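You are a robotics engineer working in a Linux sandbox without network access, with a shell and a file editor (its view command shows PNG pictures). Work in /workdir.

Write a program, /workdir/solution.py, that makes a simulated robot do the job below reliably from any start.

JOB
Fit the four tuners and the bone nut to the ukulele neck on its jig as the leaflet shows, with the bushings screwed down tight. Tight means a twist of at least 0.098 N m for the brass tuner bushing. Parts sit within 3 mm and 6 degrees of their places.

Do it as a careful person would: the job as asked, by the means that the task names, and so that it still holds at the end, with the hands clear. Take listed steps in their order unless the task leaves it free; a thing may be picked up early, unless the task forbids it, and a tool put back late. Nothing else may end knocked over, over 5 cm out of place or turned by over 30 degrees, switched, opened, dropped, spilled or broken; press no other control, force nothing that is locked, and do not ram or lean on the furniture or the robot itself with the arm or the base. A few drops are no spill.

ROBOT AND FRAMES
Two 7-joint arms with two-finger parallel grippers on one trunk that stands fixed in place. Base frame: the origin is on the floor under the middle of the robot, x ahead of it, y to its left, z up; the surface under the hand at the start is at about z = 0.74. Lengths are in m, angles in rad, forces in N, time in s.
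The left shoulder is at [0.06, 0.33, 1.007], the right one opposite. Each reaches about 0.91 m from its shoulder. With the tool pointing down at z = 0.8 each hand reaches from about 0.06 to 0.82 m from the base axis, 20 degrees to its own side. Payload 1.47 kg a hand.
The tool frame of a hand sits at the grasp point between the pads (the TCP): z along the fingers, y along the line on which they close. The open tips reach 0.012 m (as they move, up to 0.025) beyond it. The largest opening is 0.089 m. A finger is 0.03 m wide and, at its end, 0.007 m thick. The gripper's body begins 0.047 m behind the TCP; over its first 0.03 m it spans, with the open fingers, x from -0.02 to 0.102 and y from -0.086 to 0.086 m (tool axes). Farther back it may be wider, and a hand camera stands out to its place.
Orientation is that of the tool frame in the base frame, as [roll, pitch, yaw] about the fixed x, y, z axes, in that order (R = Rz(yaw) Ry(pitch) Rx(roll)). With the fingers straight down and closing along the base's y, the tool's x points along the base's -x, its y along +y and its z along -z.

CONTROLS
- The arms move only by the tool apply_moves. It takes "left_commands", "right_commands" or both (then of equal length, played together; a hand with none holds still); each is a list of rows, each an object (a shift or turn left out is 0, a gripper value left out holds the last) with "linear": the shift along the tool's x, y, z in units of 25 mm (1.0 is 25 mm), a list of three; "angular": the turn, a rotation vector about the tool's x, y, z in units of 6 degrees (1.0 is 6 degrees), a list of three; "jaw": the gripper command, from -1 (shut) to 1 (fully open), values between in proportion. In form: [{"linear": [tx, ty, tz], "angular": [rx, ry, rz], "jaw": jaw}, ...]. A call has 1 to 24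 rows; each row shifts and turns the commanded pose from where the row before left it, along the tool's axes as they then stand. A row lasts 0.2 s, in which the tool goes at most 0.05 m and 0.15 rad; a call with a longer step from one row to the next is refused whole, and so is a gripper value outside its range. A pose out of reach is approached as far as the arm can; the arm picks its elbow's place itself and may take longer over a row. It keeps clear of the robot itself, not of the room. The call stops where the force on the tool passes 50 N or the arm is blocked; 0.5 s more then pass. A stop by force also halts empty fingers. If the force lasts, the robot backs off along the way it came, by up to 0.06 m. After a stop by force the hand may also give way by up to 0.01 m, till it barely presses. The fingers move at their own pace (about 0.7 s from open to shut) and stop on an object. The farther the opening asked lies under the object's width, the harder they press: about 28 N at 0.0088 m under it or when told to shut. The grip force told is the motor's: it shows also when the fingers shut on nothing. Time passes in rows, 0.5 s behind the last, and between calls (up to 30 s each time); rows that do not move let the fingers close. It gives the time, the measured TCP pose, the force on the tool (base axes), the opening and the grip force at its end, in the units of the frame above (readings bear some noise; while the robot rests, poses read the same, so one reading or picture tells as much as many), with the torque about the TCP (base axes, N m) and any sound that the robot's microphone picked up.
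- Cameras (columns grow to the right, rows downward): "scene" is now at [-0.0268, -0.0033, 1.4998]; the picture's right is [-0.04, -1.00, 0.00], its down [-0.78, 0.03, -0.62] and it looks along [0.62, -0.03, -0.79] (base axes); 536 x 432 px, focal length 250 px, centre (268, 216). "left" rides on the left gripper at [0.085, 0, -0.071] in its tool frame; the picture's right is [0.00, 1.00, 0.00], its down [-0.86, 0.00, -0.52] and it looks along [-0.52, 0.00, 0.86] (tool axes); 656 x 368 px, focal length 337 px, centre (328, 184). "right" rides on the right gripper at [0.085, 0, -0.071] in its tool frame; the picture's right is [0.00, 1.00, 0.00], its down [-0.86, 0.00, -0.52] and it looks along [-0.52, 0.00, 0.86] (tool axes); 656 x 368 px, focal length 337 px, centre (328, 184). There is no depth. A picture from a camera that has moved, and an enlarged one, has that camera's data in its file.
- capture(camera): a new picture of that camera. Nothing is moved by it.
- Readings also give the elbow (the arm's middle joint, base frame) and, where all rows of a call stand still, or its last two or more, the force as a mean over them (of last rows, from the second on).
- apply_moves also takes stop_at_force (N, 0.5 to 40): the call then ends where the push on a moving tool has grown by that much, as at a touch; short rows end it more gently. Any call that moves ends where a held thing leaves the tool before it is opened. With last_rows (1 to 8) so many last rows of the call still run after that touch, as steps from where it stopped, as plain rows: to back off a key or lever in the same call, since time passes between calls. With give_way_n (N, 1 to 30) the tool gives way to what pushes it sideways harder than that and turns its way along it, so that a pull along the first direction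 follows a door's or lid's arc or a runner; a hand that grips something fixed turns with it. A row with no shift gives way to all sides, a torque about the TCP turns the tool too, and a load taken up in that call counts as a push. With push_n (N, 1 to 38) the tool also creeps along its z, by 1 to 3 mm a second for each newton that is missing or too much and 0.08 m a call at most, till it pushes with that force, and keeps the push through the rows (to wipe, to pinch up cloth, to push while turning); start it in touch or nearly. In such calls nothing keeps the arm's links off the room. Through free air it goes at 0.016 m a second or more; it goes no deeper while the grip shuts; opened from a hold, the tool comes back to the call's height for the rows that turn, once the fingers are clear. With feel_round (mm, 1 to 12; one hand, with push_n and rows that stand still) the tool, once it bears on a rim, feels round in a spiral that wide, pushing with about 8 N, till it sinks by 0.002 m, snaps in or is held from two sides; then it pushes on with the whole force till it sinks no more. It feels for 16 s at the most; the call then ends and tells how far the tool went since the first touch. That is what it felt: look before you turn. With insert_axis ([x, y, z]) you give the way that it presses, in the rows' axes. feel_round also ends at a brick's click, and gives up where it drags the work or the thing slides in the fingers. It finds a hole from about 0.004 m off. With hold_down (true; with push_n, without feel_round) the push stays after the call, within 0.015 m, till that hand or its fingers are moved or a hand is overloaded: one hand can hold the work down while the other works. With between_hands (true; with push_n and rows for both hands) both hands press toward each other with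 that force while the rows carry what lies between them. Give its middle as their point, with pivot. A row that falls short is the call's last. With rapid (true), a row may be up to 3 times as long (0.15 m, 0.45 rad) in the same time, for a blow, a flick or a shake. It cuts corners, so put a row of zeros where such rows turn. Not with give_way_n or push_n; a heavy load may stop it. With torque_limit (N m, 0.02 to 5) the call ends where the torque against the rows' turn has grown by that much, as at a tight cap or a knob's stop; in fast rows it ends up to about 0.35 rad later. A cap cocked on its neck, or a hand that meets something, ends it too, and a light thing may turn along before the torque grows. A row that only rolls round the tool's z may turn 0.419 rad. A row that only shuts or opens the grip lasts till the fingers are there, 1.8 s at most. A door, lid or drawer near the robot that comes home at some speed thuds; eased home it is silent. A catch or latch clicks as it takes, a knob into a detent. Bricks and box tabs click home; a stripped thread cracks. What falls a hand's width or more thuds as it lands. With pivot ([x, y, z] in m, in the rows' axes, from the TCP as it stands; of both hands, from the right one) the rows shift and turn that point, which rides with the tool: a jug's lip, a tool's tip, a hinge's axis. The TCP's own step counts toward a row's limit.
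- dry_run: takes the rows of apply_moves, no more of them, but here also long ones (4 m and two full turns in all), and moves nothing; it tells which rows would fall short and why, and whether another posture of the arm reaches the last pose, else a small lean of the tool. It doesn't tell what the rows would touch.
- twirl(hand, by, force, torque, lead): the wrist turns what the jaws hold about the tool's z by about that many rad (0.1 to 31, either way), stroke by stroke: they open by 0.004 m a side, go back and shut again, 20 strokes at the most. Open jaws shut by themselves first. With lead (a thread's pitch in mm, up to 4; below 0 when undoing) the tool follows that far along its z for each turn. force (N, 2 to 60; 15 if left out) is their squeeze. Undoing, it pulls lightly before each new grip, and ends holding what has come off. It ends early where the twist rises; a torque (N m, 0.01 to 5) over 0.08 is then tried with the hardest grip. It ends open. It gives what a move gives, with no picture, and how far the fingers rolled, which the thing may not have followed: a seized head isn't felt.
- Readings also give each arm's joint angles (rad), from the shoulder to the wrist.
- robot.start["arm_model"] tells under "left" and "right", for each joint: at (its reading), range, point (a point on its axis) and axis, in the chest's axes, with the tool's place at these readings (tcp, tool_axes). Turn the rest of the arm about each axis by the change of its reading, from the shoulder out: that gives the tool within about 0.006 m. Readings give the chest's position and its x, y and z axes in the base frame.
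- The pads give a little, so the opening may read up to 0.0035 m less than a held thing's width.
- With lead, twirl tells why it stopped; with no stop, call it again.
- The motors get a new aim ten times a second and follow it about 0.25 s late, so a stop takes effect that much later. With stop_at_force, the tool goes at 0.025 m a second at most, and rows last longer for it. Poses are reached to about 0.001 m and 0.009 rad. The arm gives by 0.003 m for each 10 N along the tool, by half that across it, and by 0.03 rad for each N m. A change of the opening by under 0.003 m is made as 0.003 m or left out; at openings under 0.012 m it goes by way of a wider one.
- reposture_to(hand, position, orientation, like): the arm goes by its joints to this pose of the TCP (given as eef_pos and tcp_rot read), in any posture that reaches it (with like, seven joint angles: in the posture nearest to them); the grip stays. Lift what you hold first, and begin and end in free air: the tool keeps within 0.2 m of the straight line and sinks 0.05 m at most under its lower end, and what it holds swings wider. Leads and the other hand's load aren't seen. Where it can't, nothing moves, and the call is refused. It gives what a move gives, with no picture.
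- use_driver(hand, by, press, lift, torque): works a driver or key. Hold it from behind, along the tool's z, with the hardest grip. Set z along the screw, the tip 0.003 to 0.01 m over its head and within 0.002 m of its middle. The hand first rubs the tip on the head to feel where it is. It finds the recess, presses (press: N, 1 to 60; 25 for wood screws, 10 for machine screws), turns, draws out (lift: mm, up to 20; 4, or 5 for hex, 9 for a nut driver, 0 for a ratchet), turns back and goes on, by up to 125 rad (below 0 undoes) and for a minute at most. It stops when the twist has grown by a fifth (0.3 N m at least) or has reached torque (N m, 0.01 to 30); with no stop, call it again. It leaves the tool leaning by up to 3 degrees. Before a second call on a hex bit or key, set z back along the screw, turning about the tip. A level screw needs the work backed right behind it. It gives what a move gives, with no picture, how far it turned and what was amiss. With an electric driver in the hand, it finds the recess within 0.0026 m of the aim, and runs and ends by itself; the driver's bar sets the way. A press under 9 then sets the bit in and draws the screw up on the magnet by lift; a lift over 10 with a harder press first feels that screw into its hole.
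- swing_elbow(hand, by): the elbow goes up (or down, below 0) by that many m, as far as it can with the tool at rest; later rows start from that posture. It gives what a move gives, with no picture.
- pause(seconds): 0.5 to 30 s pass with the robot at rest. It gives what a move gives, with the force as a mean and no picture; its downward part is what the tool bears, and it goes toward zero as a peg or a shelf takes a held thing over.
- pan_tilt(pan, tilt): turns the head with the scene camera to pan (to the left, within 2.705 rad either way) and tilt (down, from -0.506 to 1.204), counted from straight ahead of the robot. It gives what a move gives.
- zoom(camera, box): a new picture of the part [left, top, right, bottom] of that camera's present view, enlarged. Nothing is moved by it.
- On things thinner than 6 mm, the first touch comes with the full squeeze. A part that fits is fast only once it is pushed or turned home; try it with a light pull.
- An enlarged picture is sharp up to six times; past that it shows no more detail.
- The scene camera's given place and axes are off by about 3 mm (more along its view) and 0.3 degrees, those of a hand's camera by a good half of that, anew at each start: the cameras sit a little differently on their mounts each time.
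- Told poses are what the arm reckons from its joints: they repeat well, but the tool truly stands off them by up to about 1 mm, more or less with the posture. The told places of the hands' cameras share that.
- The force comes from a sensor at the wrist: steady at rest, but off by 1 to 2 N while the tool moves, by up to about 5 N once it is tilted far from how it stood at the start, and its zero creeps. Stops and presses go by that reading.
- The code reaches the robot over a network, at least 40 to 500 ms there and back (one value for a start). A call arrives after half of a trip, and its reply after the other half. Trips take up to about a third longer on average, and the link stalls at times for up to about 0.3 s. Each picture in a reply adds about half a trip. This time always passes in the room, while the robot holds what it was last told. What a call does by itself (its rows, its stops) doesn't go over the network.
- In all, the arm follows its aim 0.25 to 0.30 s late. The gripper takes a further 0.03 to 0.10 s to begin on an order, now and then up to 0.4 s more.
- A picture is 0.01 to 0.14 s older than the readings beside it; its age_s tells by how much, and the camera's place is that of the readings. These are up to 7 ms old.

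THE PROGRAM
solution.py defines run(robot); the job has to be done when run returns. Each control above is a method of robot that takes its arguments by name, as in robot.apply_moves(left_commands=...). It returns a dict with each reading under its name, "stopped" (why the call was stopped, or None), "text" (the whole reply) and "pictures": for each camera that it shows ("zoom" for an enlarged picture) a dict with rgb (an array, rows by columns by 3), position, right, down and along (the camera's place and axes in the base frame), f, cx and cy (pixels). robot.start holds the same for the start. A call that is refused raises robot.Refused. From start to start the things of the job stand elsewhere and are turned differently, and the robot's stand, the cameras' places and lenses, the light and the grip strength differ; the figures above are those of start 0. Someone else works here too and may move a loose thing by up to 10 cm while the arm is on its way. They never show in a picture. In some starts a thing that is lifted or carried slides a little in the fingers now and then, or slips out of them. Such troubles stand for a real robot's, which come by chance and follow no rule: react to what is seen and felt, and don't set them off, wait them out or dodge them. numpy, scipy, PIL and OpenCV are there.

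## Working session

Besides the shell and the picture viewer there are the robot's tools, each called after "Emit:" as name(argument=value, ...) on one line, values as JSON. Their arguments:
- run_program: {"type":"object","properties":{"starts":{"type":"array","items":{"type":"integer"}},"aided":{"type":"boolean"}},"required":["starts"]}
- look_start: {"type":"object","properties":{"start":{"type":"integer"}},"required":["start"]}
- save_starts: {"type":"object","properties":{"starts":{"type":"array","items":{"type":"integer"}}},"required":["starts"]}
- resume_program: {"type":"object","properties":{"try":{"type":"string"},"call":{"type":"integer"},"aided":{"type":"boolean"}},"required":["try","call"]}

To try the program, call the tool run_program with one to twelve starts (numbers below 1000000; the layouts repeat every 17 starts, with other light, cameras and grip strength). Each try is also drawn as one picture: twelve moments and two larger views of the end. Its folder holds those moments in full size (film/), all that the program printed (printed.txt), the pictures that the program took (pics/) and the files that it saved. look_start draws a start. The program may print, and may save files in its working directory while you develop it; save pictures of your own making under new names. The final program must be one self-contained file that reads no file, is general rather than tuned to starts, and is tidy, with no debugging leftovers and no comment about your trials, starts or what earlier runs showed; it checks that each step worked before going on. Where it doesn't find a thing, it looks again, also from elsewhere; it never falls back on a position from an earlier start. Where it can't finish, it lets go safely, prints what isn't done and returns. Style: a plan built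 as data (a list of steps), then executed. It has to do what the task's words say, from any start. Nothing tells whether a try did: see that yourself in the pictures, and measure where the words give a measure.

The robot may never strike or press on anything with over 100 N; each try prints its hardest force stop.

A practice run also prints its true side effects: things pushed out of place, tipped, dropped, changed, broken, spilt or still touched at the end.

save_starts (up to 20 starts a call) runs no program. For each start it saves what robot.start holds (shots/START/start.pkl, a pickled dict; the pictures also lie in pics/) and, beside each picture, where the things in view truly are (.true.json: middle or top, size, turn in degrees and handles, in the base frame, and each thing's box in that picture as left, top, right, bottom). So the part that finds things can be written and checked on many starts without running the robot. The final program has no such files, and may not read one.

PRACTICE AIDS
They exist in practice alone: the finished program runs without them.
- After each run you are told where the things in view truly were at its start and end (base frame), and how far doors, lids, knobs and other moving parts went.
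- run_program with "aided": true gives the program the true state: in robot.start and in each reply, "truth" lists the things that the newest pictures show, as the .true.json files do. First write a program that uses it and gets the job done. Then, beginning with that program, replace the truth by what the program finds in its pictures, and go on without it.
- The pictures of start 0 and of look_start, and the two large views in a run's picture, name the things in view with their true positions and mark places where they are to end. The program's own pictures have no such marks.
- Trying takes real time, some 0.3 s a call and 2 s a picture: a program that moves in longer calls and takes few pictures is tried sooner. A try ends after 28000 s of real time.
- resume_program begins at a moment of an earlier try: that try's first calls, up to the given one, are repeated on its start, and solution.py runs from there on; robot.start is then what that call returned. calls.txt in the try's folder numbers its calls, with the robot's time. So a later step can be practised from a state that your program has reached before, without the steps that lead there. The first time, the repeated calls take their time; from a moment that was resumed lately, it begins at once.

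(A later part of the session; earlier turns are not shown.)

View /workdir/start0/pics/000_scene.png

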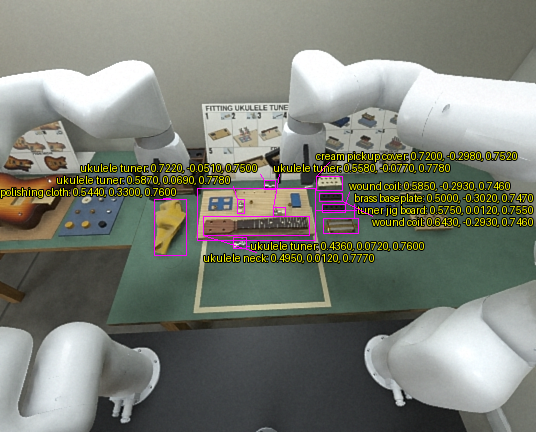

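```bash
cd /workdir && cat tab.py && python3 tab.py && cat solution.py | tail -32 && ls runs runs/008_start0 && cat runs/008_start0/truth.json | head -c 2500
```

```text
import json,pickle
for s in range(17):
    seen={}
    for c in ['scene','right','left']:
        for t in json.load(open(f'shots/{s}/pics/000_{c}.true.json'))['things']:
            seen[(t['name'],tuple(t['centre']))]=t
    d=pickle.load(open(f'shots/{s}/start.pkl','rb'))
    print('---',s,d['left_eef_pos'],d['right_eef_pos'],d['head pan, tilt'],d['chest position'],[round(d['pictures'][c]['f'],1) for c in ['scene','left','right']])
    for k in sorted(seen):
        t=seen[k]
        if any(w in k[0] for w in ['tuner','neck','nut']): print('  ',k[0],t['centre'],t.get('yaw'),t.get('tilt'),t.get('foot_top_z'))
    print('   others:',sorted(set(k[0] for k in seen if not any(w in k[0] for w in ['tuner','neck','nut']))))
--- 0 [0.4174, 0.2005, 1.0468] [0.4507, -0.1048, 1.0479] [-0.044, 0.904] [-0.0001, -0.0, 1.0069] [249.6, 337.0, 337.0]
   brass tuner bushing [0.592, 0.165, 0.764] -118.0 0 [0.758, 0.769]
   brass tuner bushing [0.594, -0.12, 0.764] 82.0 0 [0.758, 0.769]
   brass tuner bushing [0.614, 0.028, 0.764] 83.0 0 [0.758, 0.769]
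   brass tuner bushing [0.674, 0.093, 0.764] -150.0 0 [0.758, 0.769]
   tuner jig board [0.575, 0.012, 0.755] -90.0 0 [0.74, 0.771]
   ukulele neck [0.495, 0.012, 0.777] -90.0 0 [0.768, 0.787]
   ukulele tuner [0.436, 0.072, 0.76] 18.0 0 [0.74, 0.78]
   ukulele tuner [0.558, -0.077, 0.778] -180.0 0 [0.758, 0.798]
   ukulele tuner [0.587, 0.069, 0.778] 81.0 0 [0.758, 0.798]
   ukulele tuner [0.722, -0.051, 0.75] -62.0 90 [0.74, 0.76]
   white bone nut [0.701, -0.213, 0.745] 14.0 0 [0.74, 0.751]
   others: ['brass baseplate', 'cream pickup cover', 'polishing cloth', 'wound coil']
--- 1 [0.4052, 0.2241, 1.0507] [0.4484, -0.1119, 1.045] [0.258, 0.962] [0.0, 0.0001, 1.007] [205.1, 337.0, 337.0]
   brass tuner bushing [0.602, 0.04, 0.764] -88.0 0 [0.758, 0.769]
   brass tuner bushing [0.602, 0.118, 0.764] -9.0 0 [0.758, 0.769]
   brass tuner bushing [0.656, -0.115, 0.746] -29.0 180 [0.74, 0.752]
   brass tuner bushing [0.703, -0.034, 0.746] -109.0 0 [0.74, 0.751]
   tuner jig board [0.575, 0.112, 0.755] -90.0 0 [0.74, 0.771]
   ukulele neck [0.495, 0.113, 0.777] -90.0 0 [0.768, 0.787]
   ukulele tuner [0.42, 0.016, 0.76] 165.0 0 [0.74, 0.78]
   ukulele tuner [0.422, 0.075, 0.76] -123.0 0 [0.74, 0.78]
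   ukulele tuner [0.558, 0.099, 0.778] -180.0 0 [0.758, 0.798]
   ukulele tuner [0.684, 0.047, 0.778] -150.0 0 [0.758, 0.798]
   white bone nut [0.566, -0.11, 0.745] 100.0 0 [0.74, 0.751]
   others: ['brass baseplate', 'cream pickup cover', 'polishing cloth', 'wound coil']
--- 2 [0.423, 0.1876, 1.0543] [0.3943, -0.2418, 1.0842] [-0.017, 0.93] [-0.0003, -0.0001, 1.007] [255.7, 337.0, 337.0]
   brass tuner bushing [0.596, -0.179, 0.764] 105.0 0 [0.758, 0.769]
   brass tuner bushing [0.61, -0.03, 0.764] 58.0 0 [0.758, 0.769]
   brass tuner bushing [0.63, -0.108, 0.764] 28.0 0 [0.758, 0.769]
   brass tuner bushing [0.673, -0.123, 0.764] -7.0 0 [0.758, 0.769]
   tuner jig board [0.575, 0.012, 0.755] -90.0 0 [0.74, 0.771]
   ukulele neck [0.495, 0.013, 0.777] -90.0 0 [0.768, 0.787]
   ukulele tuner [0.403, 0.004, 0.76] 76.0 0 [0.74, 0.78]
   ukulele tuner [0.558, 0.074, 0.778] -180.0 0 [0.758, 0.798]
   ukulele tuner [0.573, -0.086, 0.778] -145.0 0 [0.758, 0.798]
   ukulele tuner [0.606, 0.077, 0.778] -16.0 0 [0.758, 0.798]
   white bone nut [0.698, 0.073, 0.745] -166.0 0 [0.74, 0.751]
   others: ['brass baseplate', 'polishing cloth', 'wax tin', 'wound coil']
--- 3 [0.5315, 0.0905, 0.9853] [0.3978, -0.237, 1.0761] [-0.157, 0.923] [0.0001, -0.0001, 1.0068] [245.5, 337.0, 337.0]
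   brass tuner bushing [0.618, -0.072, 0.764] 143.0 0 [0.758, 0.769]
   brass tuner bushing [0.633, -0.222, 0.764] 46.0 0 [0.758, 0.769]
   brass tuner bushing [0.679, -0.028, 0.764] 24.0 0 [0.758, 0.769]
   brass tuner bushing [0.697, -0.175, 0.746] -120.0 0 [0.74, 0.751]
   tuner jig board [0.575, -0.038, 0.755] -90.0 0 [0.74, 0.771]
   ukulele neck [0.495, -0.037, 0.777] -90.0 0 [0.768, 0.787]
   ukulele neck leaflet [0.865, -0.052, 0.873] -91.0 0 [0.74, 1.005]
   ukulele tuner [0.408, -0.072, 0.76] -131.0 0 [0.74, 0.78]
   ukulele tuner [0.558, 0.024, 0.778] -180.0 0 [0.758, 0.798]
   ukulele tuner [0.584, -0.076, 0.778] 175.0 0 [0.758, 0.798]
   ukulele tuner [0.713, -0.11, 0.76] -127.0 0 [0.74, 0.78]
   white bone nut [0.626, -0.023, 0.763] -107.0 0 [0.758, 0.769]
   others: ['brass baseplate', 'polishing cloth', 'wax tin', 'white spray cap']
--- 4 [0.4296, 0.1728, 1.0136] [0.4337, -0.1624, 1.0462] [0.049, 0.721] [-0.0, 0.0, 1.007] [234.1, 337.0, 337.0]
   brass tuner bushing [0.616, -0.211, 0.747] -54.0 104 [0.738, 0.756]
   brass tuner bushing [0.701, -0.106, 0.764] 103.0 0 [0.758, 0.769]
   brass tuner bushing [0.728, -0.051, 0.764] -174.0 0 [0.758, 0.769]
   tuner jig board [0.675, 0.012, 0.755] -90.0 0 [0.74, 0.771]
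   ukulele neck [0.595, 0.013, 0.777] -90.0 0 [0.768, 0.787]
   ukulele tuner [0.507, 0.009, 0.76] 122.0 0 [0.74, 0.78]
   ukulele tuner [0.658, -0.001, 0.778] -180.0 0 [0.758, 0.798]
   ukulele tuner [0.658, 0.074, 0.778] -180.0 0 [0.758, 0.798]
   ukulele tuner [0.721, 0.04, 0.778] -89.0 0 [0.758, 0.798]
   white bone nut [0.701, 0.001, 0.763] -60.0 0 [0.758, 0.769]
   others: ['brass baseplate', 'polishing cloth', 'wound coil']
--- 5 [0.4247, 0.184, 1.0727] [0.4361, -0.1531, 1.0654] [-0.077, 0.888] [-0.0, -0.0002, 1.007] [218.7, 337.0, 337.0]
   brass tuner bushing [0.638, -0.205, 0.747] -178.0 96 [0.736, 0.757]
   brass tuner bushing [0.651, 0.165, 0.764] 13.0 0 [0.758, 0.769]
   brass tuner bushing [0.699, -0.07, 0.764] 28.0 0 [0.758, 0.769]
   brass tuner bushing [0.722, -0.142, 0.764] 163.0 0 [0.758, 0.769]
   tuner jig board [0.625, 0.012, 0.755] -90.0 0 [0.74, 0.771]
   ukulele neck [0.545, 0.013, 0.777] -90.0 0 [0.768, 0.787]
   ukulele tuner [0.465, -0.041, 0.76] -141.0 0 [0.74, 0.78]
   ukulele tuner [0.609, -0.06, 0.778] -136.0 0 [0.758, 0.798]
   ukulele tuner [0.632, 0.076, 0.778] 139.0 0 [0.758, 0.798]
   ukulele tuner [0.672, -0.022, 0.778] -150.0 0 [0.758, 0.798]
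   white bone nut [0.707, -0.205, 0.758] -168.0 55 [0.74, 0.776]
   others: ['brass baseplate', 'polishing cloth', 'wound coil']
--- 6 [0.382, 0.0822, 1.0728] [0.3932, -0.2446, 1.0835] [-0.051, 0.895] [-0.0, 0.0, 1.007] [243.8, 337.0, 337.0]
   brass tuner bushing [0.627, 0.052, 0.764] -170.0 0 [0.758, 0.769]
   brass tuner bushing [0.67, -0.139, 0.764] 129.0 0 [0.758, 0.769]
   brass tuner bushing [0.672, -0.184, 0.764] 25.0 0 [0.758, 0.769]
   brass tuner bushing [0.73, -0.034, 0.764] 48.0 0 [0.758, 0.769]
   tuner jig board [0.625, -0.088, 0.755] -90.0 0 [0.74, 0.771]
   ukulele neck [0.545, -0.087, 0.777] -90.0 0 [0.768, 0.787]
   ukulele tuner [0.458, -0.141, 0.76] -5.0 0 [0.74, 0.78]
   ukulele tuner [0.614, -0.001, 0.778] -115.0 0 [0.758, 0.798]
   ukulele tuner [0.63, -0.118, 0.778] 4.0 0 [0.758, 0.798]
   ukulele tuner [0.755, -0.288, 0.76] -4.0 0 [0.74, 0.78]
   white bone nut [0.662, -0.292, 0.763] 76.0 0 [0.758, 0.769]
   others: ['brass baseplate', 'polishing cloth', 'wound coil']
--- 7 [0.3819, 0.0867, 1.0671] [0.3835, -0.2587, 1.0572] [-0.155, 0.869] [-0.0, -0.0001, 1.007] [265.6, 337.0, 337.0]
   brass tuner bushing [0.563, -0.24, 0.764] 7.0 0 [0.758, 0.769]
   brass tuner bushing [0.602, -0.077, 0.764] 148.0 0 [0.758, 0.769]
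   brass tuner bushing [0.613, -0.018, 0.764] -45.0 0 [0.758, 0.769]
   brass tuner bushing [0.636, -0.271, 0.764] 1.0 0 [0.758, 0.769]
   tuner jig board [0.575, -0.088, 0.755] -90.0 0 [0.74, 0.771]
   ukulele neck [0.495, -0.087, 0.777] -90.0 0 [0.768, 0.787]
   ukulele tuner [0.4, -0.144, 0.76] 144.0 0 [0.74, 0.78]
   ukulele tuner [0.401, -0.067, 0.76] 16.0 0 [0.74, 0.78]
   ukulele tuner [0.557, -0.345, 0.762] -5.0 90 [0.74, 0.785]
   ukulele tuner [0.558, -0.176, 0.778] -180.0 0 [0.758, 0.798]
   white bone nut [0.647, -0.313, 0.755] -165.0 33 [0.74, 0.769]
   others: ['brass baseplate', 'polishing cloth', 'wound coil']
--- 8 [0.4572, 0.2094, 1.0386] [0.4471, -0.1197, 1.0336] [-0.023, 0.939] [-0.0001, -0.0, 1.0071] [212.0, 337.0, 337.0]
   brass tuner bushing [0.572, 0.172, 0.764] -60.0 0 [0.758, 0.769]
   brass tuner bushing [0.632, 0.062, 0.764] -46.0 0 [0.758, 0.769]
   brass tuner bushing [0.678, 0.036, 0.764] 126.0 0 [0.758, 0.769]
   brass tuner bushing [0.707, -0.061, 0.746] -143.0 0 [0.74, 0.751]
   tuner jig board [0.575, 0.012, 0.755] -90.0 0 [0.74, 0.771]
   ukulele neck [0.495, 0.012, 0.777] -90.0 0 [0.768, 0.787]
   ukulele tuner [0.391, 0.0, 0.76] 141.0 0 [0.74, 0.78]
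   ukulele tuner [0.558, 0.073, 0.778] -180.0 0 [0.758, 0.798]
   ukulele tuner [0.585, -0.012, 0.778] -96.0 0 [0.758, 0.798]
   ukulele tuner [0.622, -0.1, 0.778] -138.0 0 [0.758, 0.798]
   white bone nut [0.68, -0.193, 0.763] -177.0 0 [0.758, 0.769]
   others: ['brass baseplate', 'polishing cloth', 'wax tin', 'wound coil']
--- 9 [0.3904, 0.2498, 1.0731] [0.4452, -0.1272, 1.0614] [0.236, 0.73] [0.0, 0.0, 1.0069] [213.7, 337.0, 337.0]
   brass tuner bushing [0.603, 0.166, 0.764] 98.0 0 [0.758, 0.769]
   brass tuner bushing [0.656, 0.256, 0.764] 139.0 0 [0.758, 0.769]
   brass tuner bushing [0.695, -0.1, 0.746] 79.0 0 [0.74, 0.751]
   tuner jig board [0.575, 0.112, 0.755] -90.0 0 [0.74, 0.771]
   ukulele neck [0.495, 0.113, 0.777] -90.0 0 [0.768, 0.787]
   ukulele tuner [0.558, 0.024, 0.778] -180.0 0 [0.758, 0.798]
   ukulele tuner [0.558, 0.099, 0.778] -180.0 0 [0.758, 0.798]
   ukulele tuner [0.558, 0.174, 0.778] -180.0 0 [0.758, 0.798]
   ukulele tuner [0.656, 0.011, 0.778] 106.0 0 [0.758, 0.798]
   white bone nut [0.634, -0.088, 0.763] -110.0 0 [0.758, 0.769]
   others: ['brass baseplate', 'cream pickup cover', 'polishing cloth', 'wound coil']
--- 10 [0.3738, 0.1166, 1.0791] [0.5586, -0.2973, 1.0175] [0.106, 0.813] [0.0, 0.0001, 1.0071] [249.0, 337.0, 337.0]
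   brass tuner bushing [0.677, -0.064, 0.764] 113.0 0 [0.758, 0.769]
   brass tuner bushing [0.701, -0.029, 0.764] -7.0 0 [0.758, 0.769]
   brass tuner bushing [0.712, 0.022, 0.764] 128.0 0 [0.758, 0.769]
   brass tuner bushing [0.734, 0.088, 0.764] 118.0 0 [0.758, 0.769]
   tuner jig board [0.625, -0.038, 0.755] -90.0 0 [0.74, 0.771]
   ukulele neck [0.545, -0.037, 0.777] -90.0 0 [0.768, 0.787]
   ukulele tuner [0.477, -0.054, 0.76] 70.0 0 [0.74, 0.78]
   ukulele tuner [0.482, 0.026, 0.76] -22.0 0 [0.74, 0.78]
   ukulele tuner [0.626, -0.122, 0.778] -151.0 0 [0.758, 0.798]
   ukulele tuner [0.675, -0.12, 0.778] -167.0 0 [0.758, 0.798]
   white bone nut [0.579, -0.26, 0.755] 166.0 38 [0.74, 0.771]
   others: ['brass baseplate', 'cream pickup cover', 'polishing cloth', 'wound coil']
--- 11 [0.4271, 0.1783, 1.0091] [0.4214, -0.1915, 1.0161] [0.094, 0.721] [0.0001, 0.0001, 1.007] [210.7, 337.0, 337.0]
   brass tuner bushing [0.665, -0.034, 0.764] 142.0 0 [0.758, 0.769]
   brass tuner bushing [0.685, 0.009, 0.764] 75.0 0 [0.758, 0.769]
   brass tuner bushing [0.719, 0.058, 0.764] -74.0 0 [0.758, 0.769]
   brass tuner bushing [0.724, -0.24, 0.764] -83.0 0 [0.758, 0.769]
   tuner jig board [0.625, -0.038, 0.755] -90.0 0 [0.74, 0.771]
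   ukulele neck [0.545, -0.037, 0.777] -90.0 0 [0.768, 0.787]
   ukulele tuner [0.473, -0.043, 0.76] 64.0 0 [0.74, 0.78]
   ukulele tuner [0.603, -0.138, 0.778] 10.0 0 [0.758, 0.798]
   ukulele tuner [0.62, 0.044, 0.778] -45.0 0 [0.758, 0.798]
   ukulele tuner [0.691, -0.115, 0.778] 77.0 0 [0.758, 0.798]
   white bone nut [0.734, -0.018, 0.763] -34.0 0 [0.758, 0.769]
   others: ['brass baseplate', 'polishing cloth', 'wax tin', 'wound coil']
--- 12 [0.389, 0.2509, 1.0688] [0.4411, -0.1385, 0.9883] [-0.01, 0.902] [0.0001, 0.0001, 1.0072] [210.6, 337.0, 337.0]
   brass tuner bushing [0.603, 0.189, 0.764] 139.0 0 [0.758, 0.769]
   brass tuner bushing [0.704, 0.085, 0.764] -132.0 0 [0.758, 0.769]
   brass tuner bushing [0.724, 0.169, 0.764] -50.0 0 [0.758, 0.769]
   brass tuner bushing [0.755, 0.122, 0.746] -120.0 180 [0.74, 0.752]
   tuner jig board [0.625, 0.062, 0.755] -90.0 0 [0.74, 0.771]
   ukulele neck [0.545, 0.062, 0.777] -90.0 0 [0.768, 0.787]
   ukulele tuner [0.473, 0.079, 0.76] -137.0 0 [0.74, 0.78]
   ukulele tuner [0.608, 0.048, 0.778] -180.0 0 [0.758, 0.798]
   ukulele tuner [0.634, 0.108, 0.778] 90.0 0 [0.758, 0.798]
   ukulele tuner [0.773, 0.025, 0.75] -87.0 90 [0.74, 0.76]
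   white bone nut [0.661, 0.06, 0.763] -53.0 0 [0.758, 0.769]
   others: ['brass baseplate', 'cream pickup cover', 'polishing cloth', 'wound coil']
--- 13 [0.4372, 0.1526, 1.0045] [0.4282, -0.1762, 1.0079] [-0.087, 0.915] [0.0002, 0.0001, 1.007] [201.6, 337.0, 337.0]
   brass tuner bushing [0.623, 0.072, 0.764] -144.0 0 [0.758, 0.769]
   brass tuner bushing [0.634, -0.07, 0.764] 7.0 0 [0.758, 0.769]
   brass tuner bushing [0.638, -0.013, 0.764] 159.0 0 [0.758, 0.769]
   brass tuner bushing [0.706, -0.087, 0.746] -151.0 0 [0.74, 0.751]
   tuner jig board [0.575, 0.012, 0.755] -90.0 0 [0.74, 0.771]
   ukulele neck [0.495, 0.013, 0.777] -90.0 0 [0.768, 0.787]
   ukulele tuner [0.427, -0.062, 0.76] -127.0 0 [0.74, 0.78]
   ukulele tuner [0.558, -0.001, 0.778] -180.0 0 [0.758, 0.798]
   ukulele tuner [0.587, -0.064, 0.778] -108.0 0 [0.758, 0.798]
   ukulele tuner [0.597, -0.225, 0.75] -169.0 90 [0.74, 0.76]
   white bone nut [0.702, -0.177, 0.743] 10.0 90 [0.74, 0.746]
   others: ['brass baseplate', 'cream pickup cover', 'polishing cloth', 'wound coil']
--- 14 [0.4325, 0.1646, 1.0025] [0.4223, -0.1897, 1.0079] [0.009, 0.953] [0.0001, -0.0001, 1.0071] [260.8, 337.0, 337.0]
   brass tuner bushing [0.629, -0.04, 0.764] 123.0 0 [0.758, 0.769]
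   brass tuner bushing [0.631, 0.012, 0.764] 38.0 0 [0.758, 0.769]
   brass tuner bushing [0.652, 0.085, 0.764] -42.0 0 [0.758, 0.769]
   brass tuner bushing [0.697, -0.107, 0.746] -136.0 0 [0.74, 0.751]
   tuner jig board [0.575, -0.038, 0.755] -90.0 0 [0.74, 0.771]
   ukulele neck [0.495, -0.037, 0.777] -90.0 0 [0.768, 0.787]
   ukulele tuner [0.425, -0.11, 0.76] 125.0 0 [0.74, 0.78]
   ukulele tuner [0.558, 0.024, 0.778] -180.0 0 [0.758, 0.798]
   ukulele tuner [0.579, -0.113, 0.778] 137.0 0 [0.758, 0.798]
   ukulele tuner [0.58, -0.235, 0.778] -6.0 0 [0.758, 0.798]
   white bone nut [0.681, -0.236, 0.763] 170.0 0 [0.758, 0.769]
   others: ['brass baseplate', 'polishing cloth', 'wax tin', 'wound coil']
--- 15 [0.4262, 0.1804, 1.016] [0.42, -0.1949, 1.0441] [-0.11, 0.909] [0.0, -0.0001, 1.0071] [275.8, 337.0, 337.0]
   brass tuner bushing [0.563, 0.089, 0.764] -66.0 0 [0.758, 0.769]
   brass tuner bushing [0.621, -0.032, 0.764] 36.0 0 [0.758, 0.769]
   brass tuner bushing [0.634, -0.132, 0.764] -76.0 0 [0.758, 0.769]
   brass tuner bushing [0.676, 0.06, 0.764] -105.0 0 [0.758, 0.769]
   tuner jig board [0.575, -0.038, 0.755] -90.0 0 [0.74, 0.771]
   ukulele neck [0.495, -0.037, 0.777] -90.0 0 [0.768, 0.787]
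   ukulele tuner [0.426, -0.136, 0.76] 174.0 0 [0.74, 0.78]
   ukulele tuner [0.558, -0.126, 0.778] -180.0 0 [0.758, 0.798]
   ukulele tuner [0.558, 0.024, 0.778] -180.0 0 [0.758, 0.798]
   ukulele tuner [0.64, -0.237, 0.778] 100.0 0 [0.758, 0.798]
   white bone nut [0.685, -0.062, 0.763] -48.0 0 [0.758, 0.769]
   others: ['brass baseplate', 'polishing cloth', 'wax tin', 'wound coil']
--- 16 [0.4449, 0.1275, 1.0409] [0.4337, -0.1612, 1.0733] [0.005, 0.93] [-0.0, -0.0001, 1.0071] [249.7, 337.0, 337.0]
   brass tuner bushing [0.639, 0.05, 0.764] 91.0 0 [0.758, 0.769]
   brass tuner bushing [0.654, -0.098, 0.764] -75.0 0 [0.758, 0.769]
   brass tuner bushing [0.675, 0.115, 0.764] -70.0 0 [0.758, 0.769]
   brass tuner bushing [0.705, -0.061, 0.746] -61.0 180 [0.74, 0.752]
   tuner jig board [0.575, 0.012, 0.755] -90.0 0 [0.74, 0.771]
   ukulele neck [0.495, 0.013, 0.777] -90.0 0 [0.768, 0.787]
   ukulele tuner [0.397, -0.016, 0.76] 61.0 0 [0.74, 0.78]
   ukulele tuner [0.558, -0.001, 0.778] -180.0 0 [0.758, 0.798]
   ukulele tuner [0.559, 0.073, 0.778] -15.0 0 [0.758, 0.798]
   ukulele tuner [0.622, -0.046, 0.778] -12.0 0 [0.758, 0.798]
   white bone nut [0.701, -0.217, 0.745] 48.0 0 [0.74, 0.751]
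   others: ['brass baseplate', 'polishing cloth', 'wax tin', 'wound coil']
    return [x for x in t if x['name'] == name]
def run(robot):
    L, R = arms(robot)
    c = np.array(truth(robot,'tuner jig board')[0]['centre'])*1000
    seen={}
    def note(d):
        t=d.get('truth',[]); t=t['things'] if isinstance(t,dict) else t
        for x in t: seen[(x['name'],tuple(np.round(x['centre'],2)))]=x
    zoom=robot.zoom
    class W:
        def __getattr__(s,k): return getattr(robot,k)
        def zoom(s,**k):
            d=zoom(**k); note(d); return d
    L.robot=R.robot=W()
    for a in (L,R):
        a.posture(tool((420, a.sign*200, 1080), a.sign*0.0)); a.pause()
        a.shot((500,a.sign*230,760),1,f'{a.side}_wide')
    for a in (L,R):
        a.go(tool((340, a.sign*170, 960), a.sign*0.0, 0.45)); a.pause()
        T=a.pose
        for j,y in enumerate((-48,48)): a.shot((T@[0,y,0,1])[:3],2.6,f'{a.side}_f{j}')
        a.jaw(20); a.pause()
        a.shot((T@[0,0,12,1])[:3],2.6,f'{a.side}_f2')
        a.jaw(89)
        a.go(tool((380, a.sign*330, 1030), a.sign*0.5))
    for a in (L,R):
        y=c[1]+a.sign*125
        for i,(dx,yaw) in enumerate(((-130,0),(110,np.pi))):
            a.go(eye((c[0]+dx,y,1115),yaw,0.26)); a.pause()
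            for j,v in enumerate((-.34,0,.34)): a.shot((a.pose@CAMERA@[0,v*300,300,1])[:3],2.6,f'{a.side}_s{3*i+j}')
        a.go(tool((380, a.sign*330, 1030), a.sign*np.pi/2))
    json.dump(list(seen.values()),open('truth.json','w'))
runs:
002_start1
003_start0
004_start0
005_start2
006_start13
007_start4
008_start0
008_start1
008_start10
008_start11
008_start12
008_start13
008_start16
008_start2
008_start3
008_start4
008_start5
008_start7

runs/008_start0:
calls.txt
film
film.png
left_f0.json
left_f0.png
left_f1.json
left_f1.png
left_f2.json
left_f2.png
left_s0.json
left_s0.png
left_s1.json
left_s1.png
left_s2.json
left_s2.png
left_s3.json
left_s3.png
left_s4.json
left_s4.png
left_s5.json
left_s5.png
left_wide.json
left_wide.png
pics
printed.txt
right_f0.json
right_f0.png
right_f1.json
right_f1.png
right_f2.json
right_f2.png
right_s0.json
right_s0.png
right_s1.json
right_s1.png
right_s2.json
right_s2.png
right_s3.json
right_s3.png
right_s4.json
right_s4.png
right_s5.json
right_s5.png
right_wide.json
right_wide.png
solution.py
truth.json
[{"name": "ukulele tuner", "centre": [0.436, 0.072, 0.76], "size": [0.02, 0.045, 0.04], "yaw": 18.0, "tilt": 0, "foot_top_z": [0.74, 0.78]}, {"name": "ukulele tuner", "centre": [0.587, 0.069, 0.778], "size": [0.02, 0.045, 0.04], "yaw": 81.0, "tilt": 0, "foot_top_z": [0.758, 0.798]}, {"name": "ukulele tuner", "centre": [0.558, -0.077, 0.778], "size": [0.02, 0.045, 0.04], "yaw": -180.0, "tilt": 0, "foot_top_z": [0.758, 0.798]}, {"name": "ukulele tuner", "centre": [0.722, -0.051, 0.75], "size": [0.02, 0.045, 0.04], "yaw": -62.0, "tilt": 90, "foot_top_z": [0.74, 0.76]}, {"name": "ukulele neck", "centre": [0.495, 0.012, 0.777], "size": [0.371, 0.059, 0.019], "yaw": -90.0, "tilt": 0, "foot_top_z": [0.768, 0.787]}, {"name": "white bone nut", "centre":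 [0.701, -0.213, 0.745], "size": [0.006, 0.036, 0.011], "yaw": 14.0, "tilt": 0, "foot_top_z": [0.74, 0.751]}, {"name": "brass tuner bushing", "centre": [0.592, 0.165, 0.764], "size": [0.015, 0.015, 0.012], "yaw": -118.0, "tilt": 0, "foot_top_z": [0.758, 0.769]}, {"name": "brass tuner bushing", "centre": [0.614, 0.028, 0.764], "size": [0.015, 0.015, 0.012], "yaw": 83.0, "tilt": 0, "foot_top_z": [0.758, 0.769]}, {"name": "brass tuner bushing", "centre": [0.674, 0.093, 0.764], "size": [0.015, 0.015, 0.012], "yaw": -150.0, "tilt": 0, "foot_top_z": [0.758, 0.769]}, {"name": "brass tuner bushing", "centre": [0.594, -0.12, 0.764], "size": [0.015, 0.015, 0.012], "yaw": 82.0, "tilt": 0, "foot_top_z": [0.758, 0.769]}, {"name": "tuner jig board", "centre": [0.575, 0.012, 0.755], "size": [0.42, 0.225, 0.031], "yaw": -90.0, "tilt": 0, "foot_top_z": [0.74, 0.771]}, {"name": "brass baseplate", "centre": [0.5, -0.302, 0.747], "size": [0.129, 0.057, 0.014], "yaw": -90.0, "tilt": 0, "foot_top_z": [0.74, 0.754]}, {"name": "polishing cloth", "centre": [0.544, 0.33, 0.76], "corners": [[0.409, 0.322, 0.741], [0.623, 0.301, 0.771], [0.631, 0.373, 0.753], [0.422, 0.364, 0.741]], "top_z": 0.795, "own_corners": [[0.553, 0.29, 0.741], [0.618, 0.35, 0.741], [0.566, 0.271, 0.765], [0.422, 0.364, 0.741]], "lies_open": 0.22}, {"name": "wound coil", "centre": [0.585, -0.293, 0.746], "size": [0.088, 0.024, 0.013], "yaw": -90.0, "tilt": 0, "foot_top_z": [0.74, 0.753]}, {"name": "wound coil", "centre": [0.643, -0.293, 0.746], "size": [0.088, 0.024, 0.013], "yaw": -90.0, "tilt": 0, "foot_top_z": [0.74, 0.753]}, {"name": "cream pickup cover", "centre": [0.72, -0.298, 0.752], "size": [0.097, 0.057, 0.024], "yaw": -90.0, "tilt": 0, "foot_top_z": [0.74, 0.
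```

```bash
cd /workdir && cat dev/mont.py && python3 dev/mont.py v/a.png 3 0 0.75 runs/008_start0/left_s{0,1,2,3,4,5}.png runs/008_start0/right_s{0,1,2,3,4,5}.png
```

```text
import sys
from PIL import Image, ImageDraw
def mont(files, out, cols=2, rot=0, scale=1.0, label=True):
    ims=[Image.open(f).convert('RGB') for f in files]
    if rot: ims=[i.rotate(rot,expand=True) for i in ims]
    if scale!=1: ims=[i.resize((int(i.width*scale),int(i.height*scale)),Image.LANCZOS) for i in ims]
    w=max(i.width for i in ims);h=max(i.height for i in ims)
    rows=(len(ims)+cols-1)//cols
    M=Image.new('RGB',(w*cols,h*rows))
    for k,i in enumerate(ims):
        if label: ImageDraw.Draw(i).text((3,3),files[k].split('/')[-1],fill=(255,0,255))
        M.paste(i,((k%cols)*w,(k//cols)*h))
    M.save(out)
if __name__=='__main__':
    mont(sys.argv[5:],sys.argv[1],int(sys.argv[2]),int(sys.argv[3]),float(sys.argv[4]))
```

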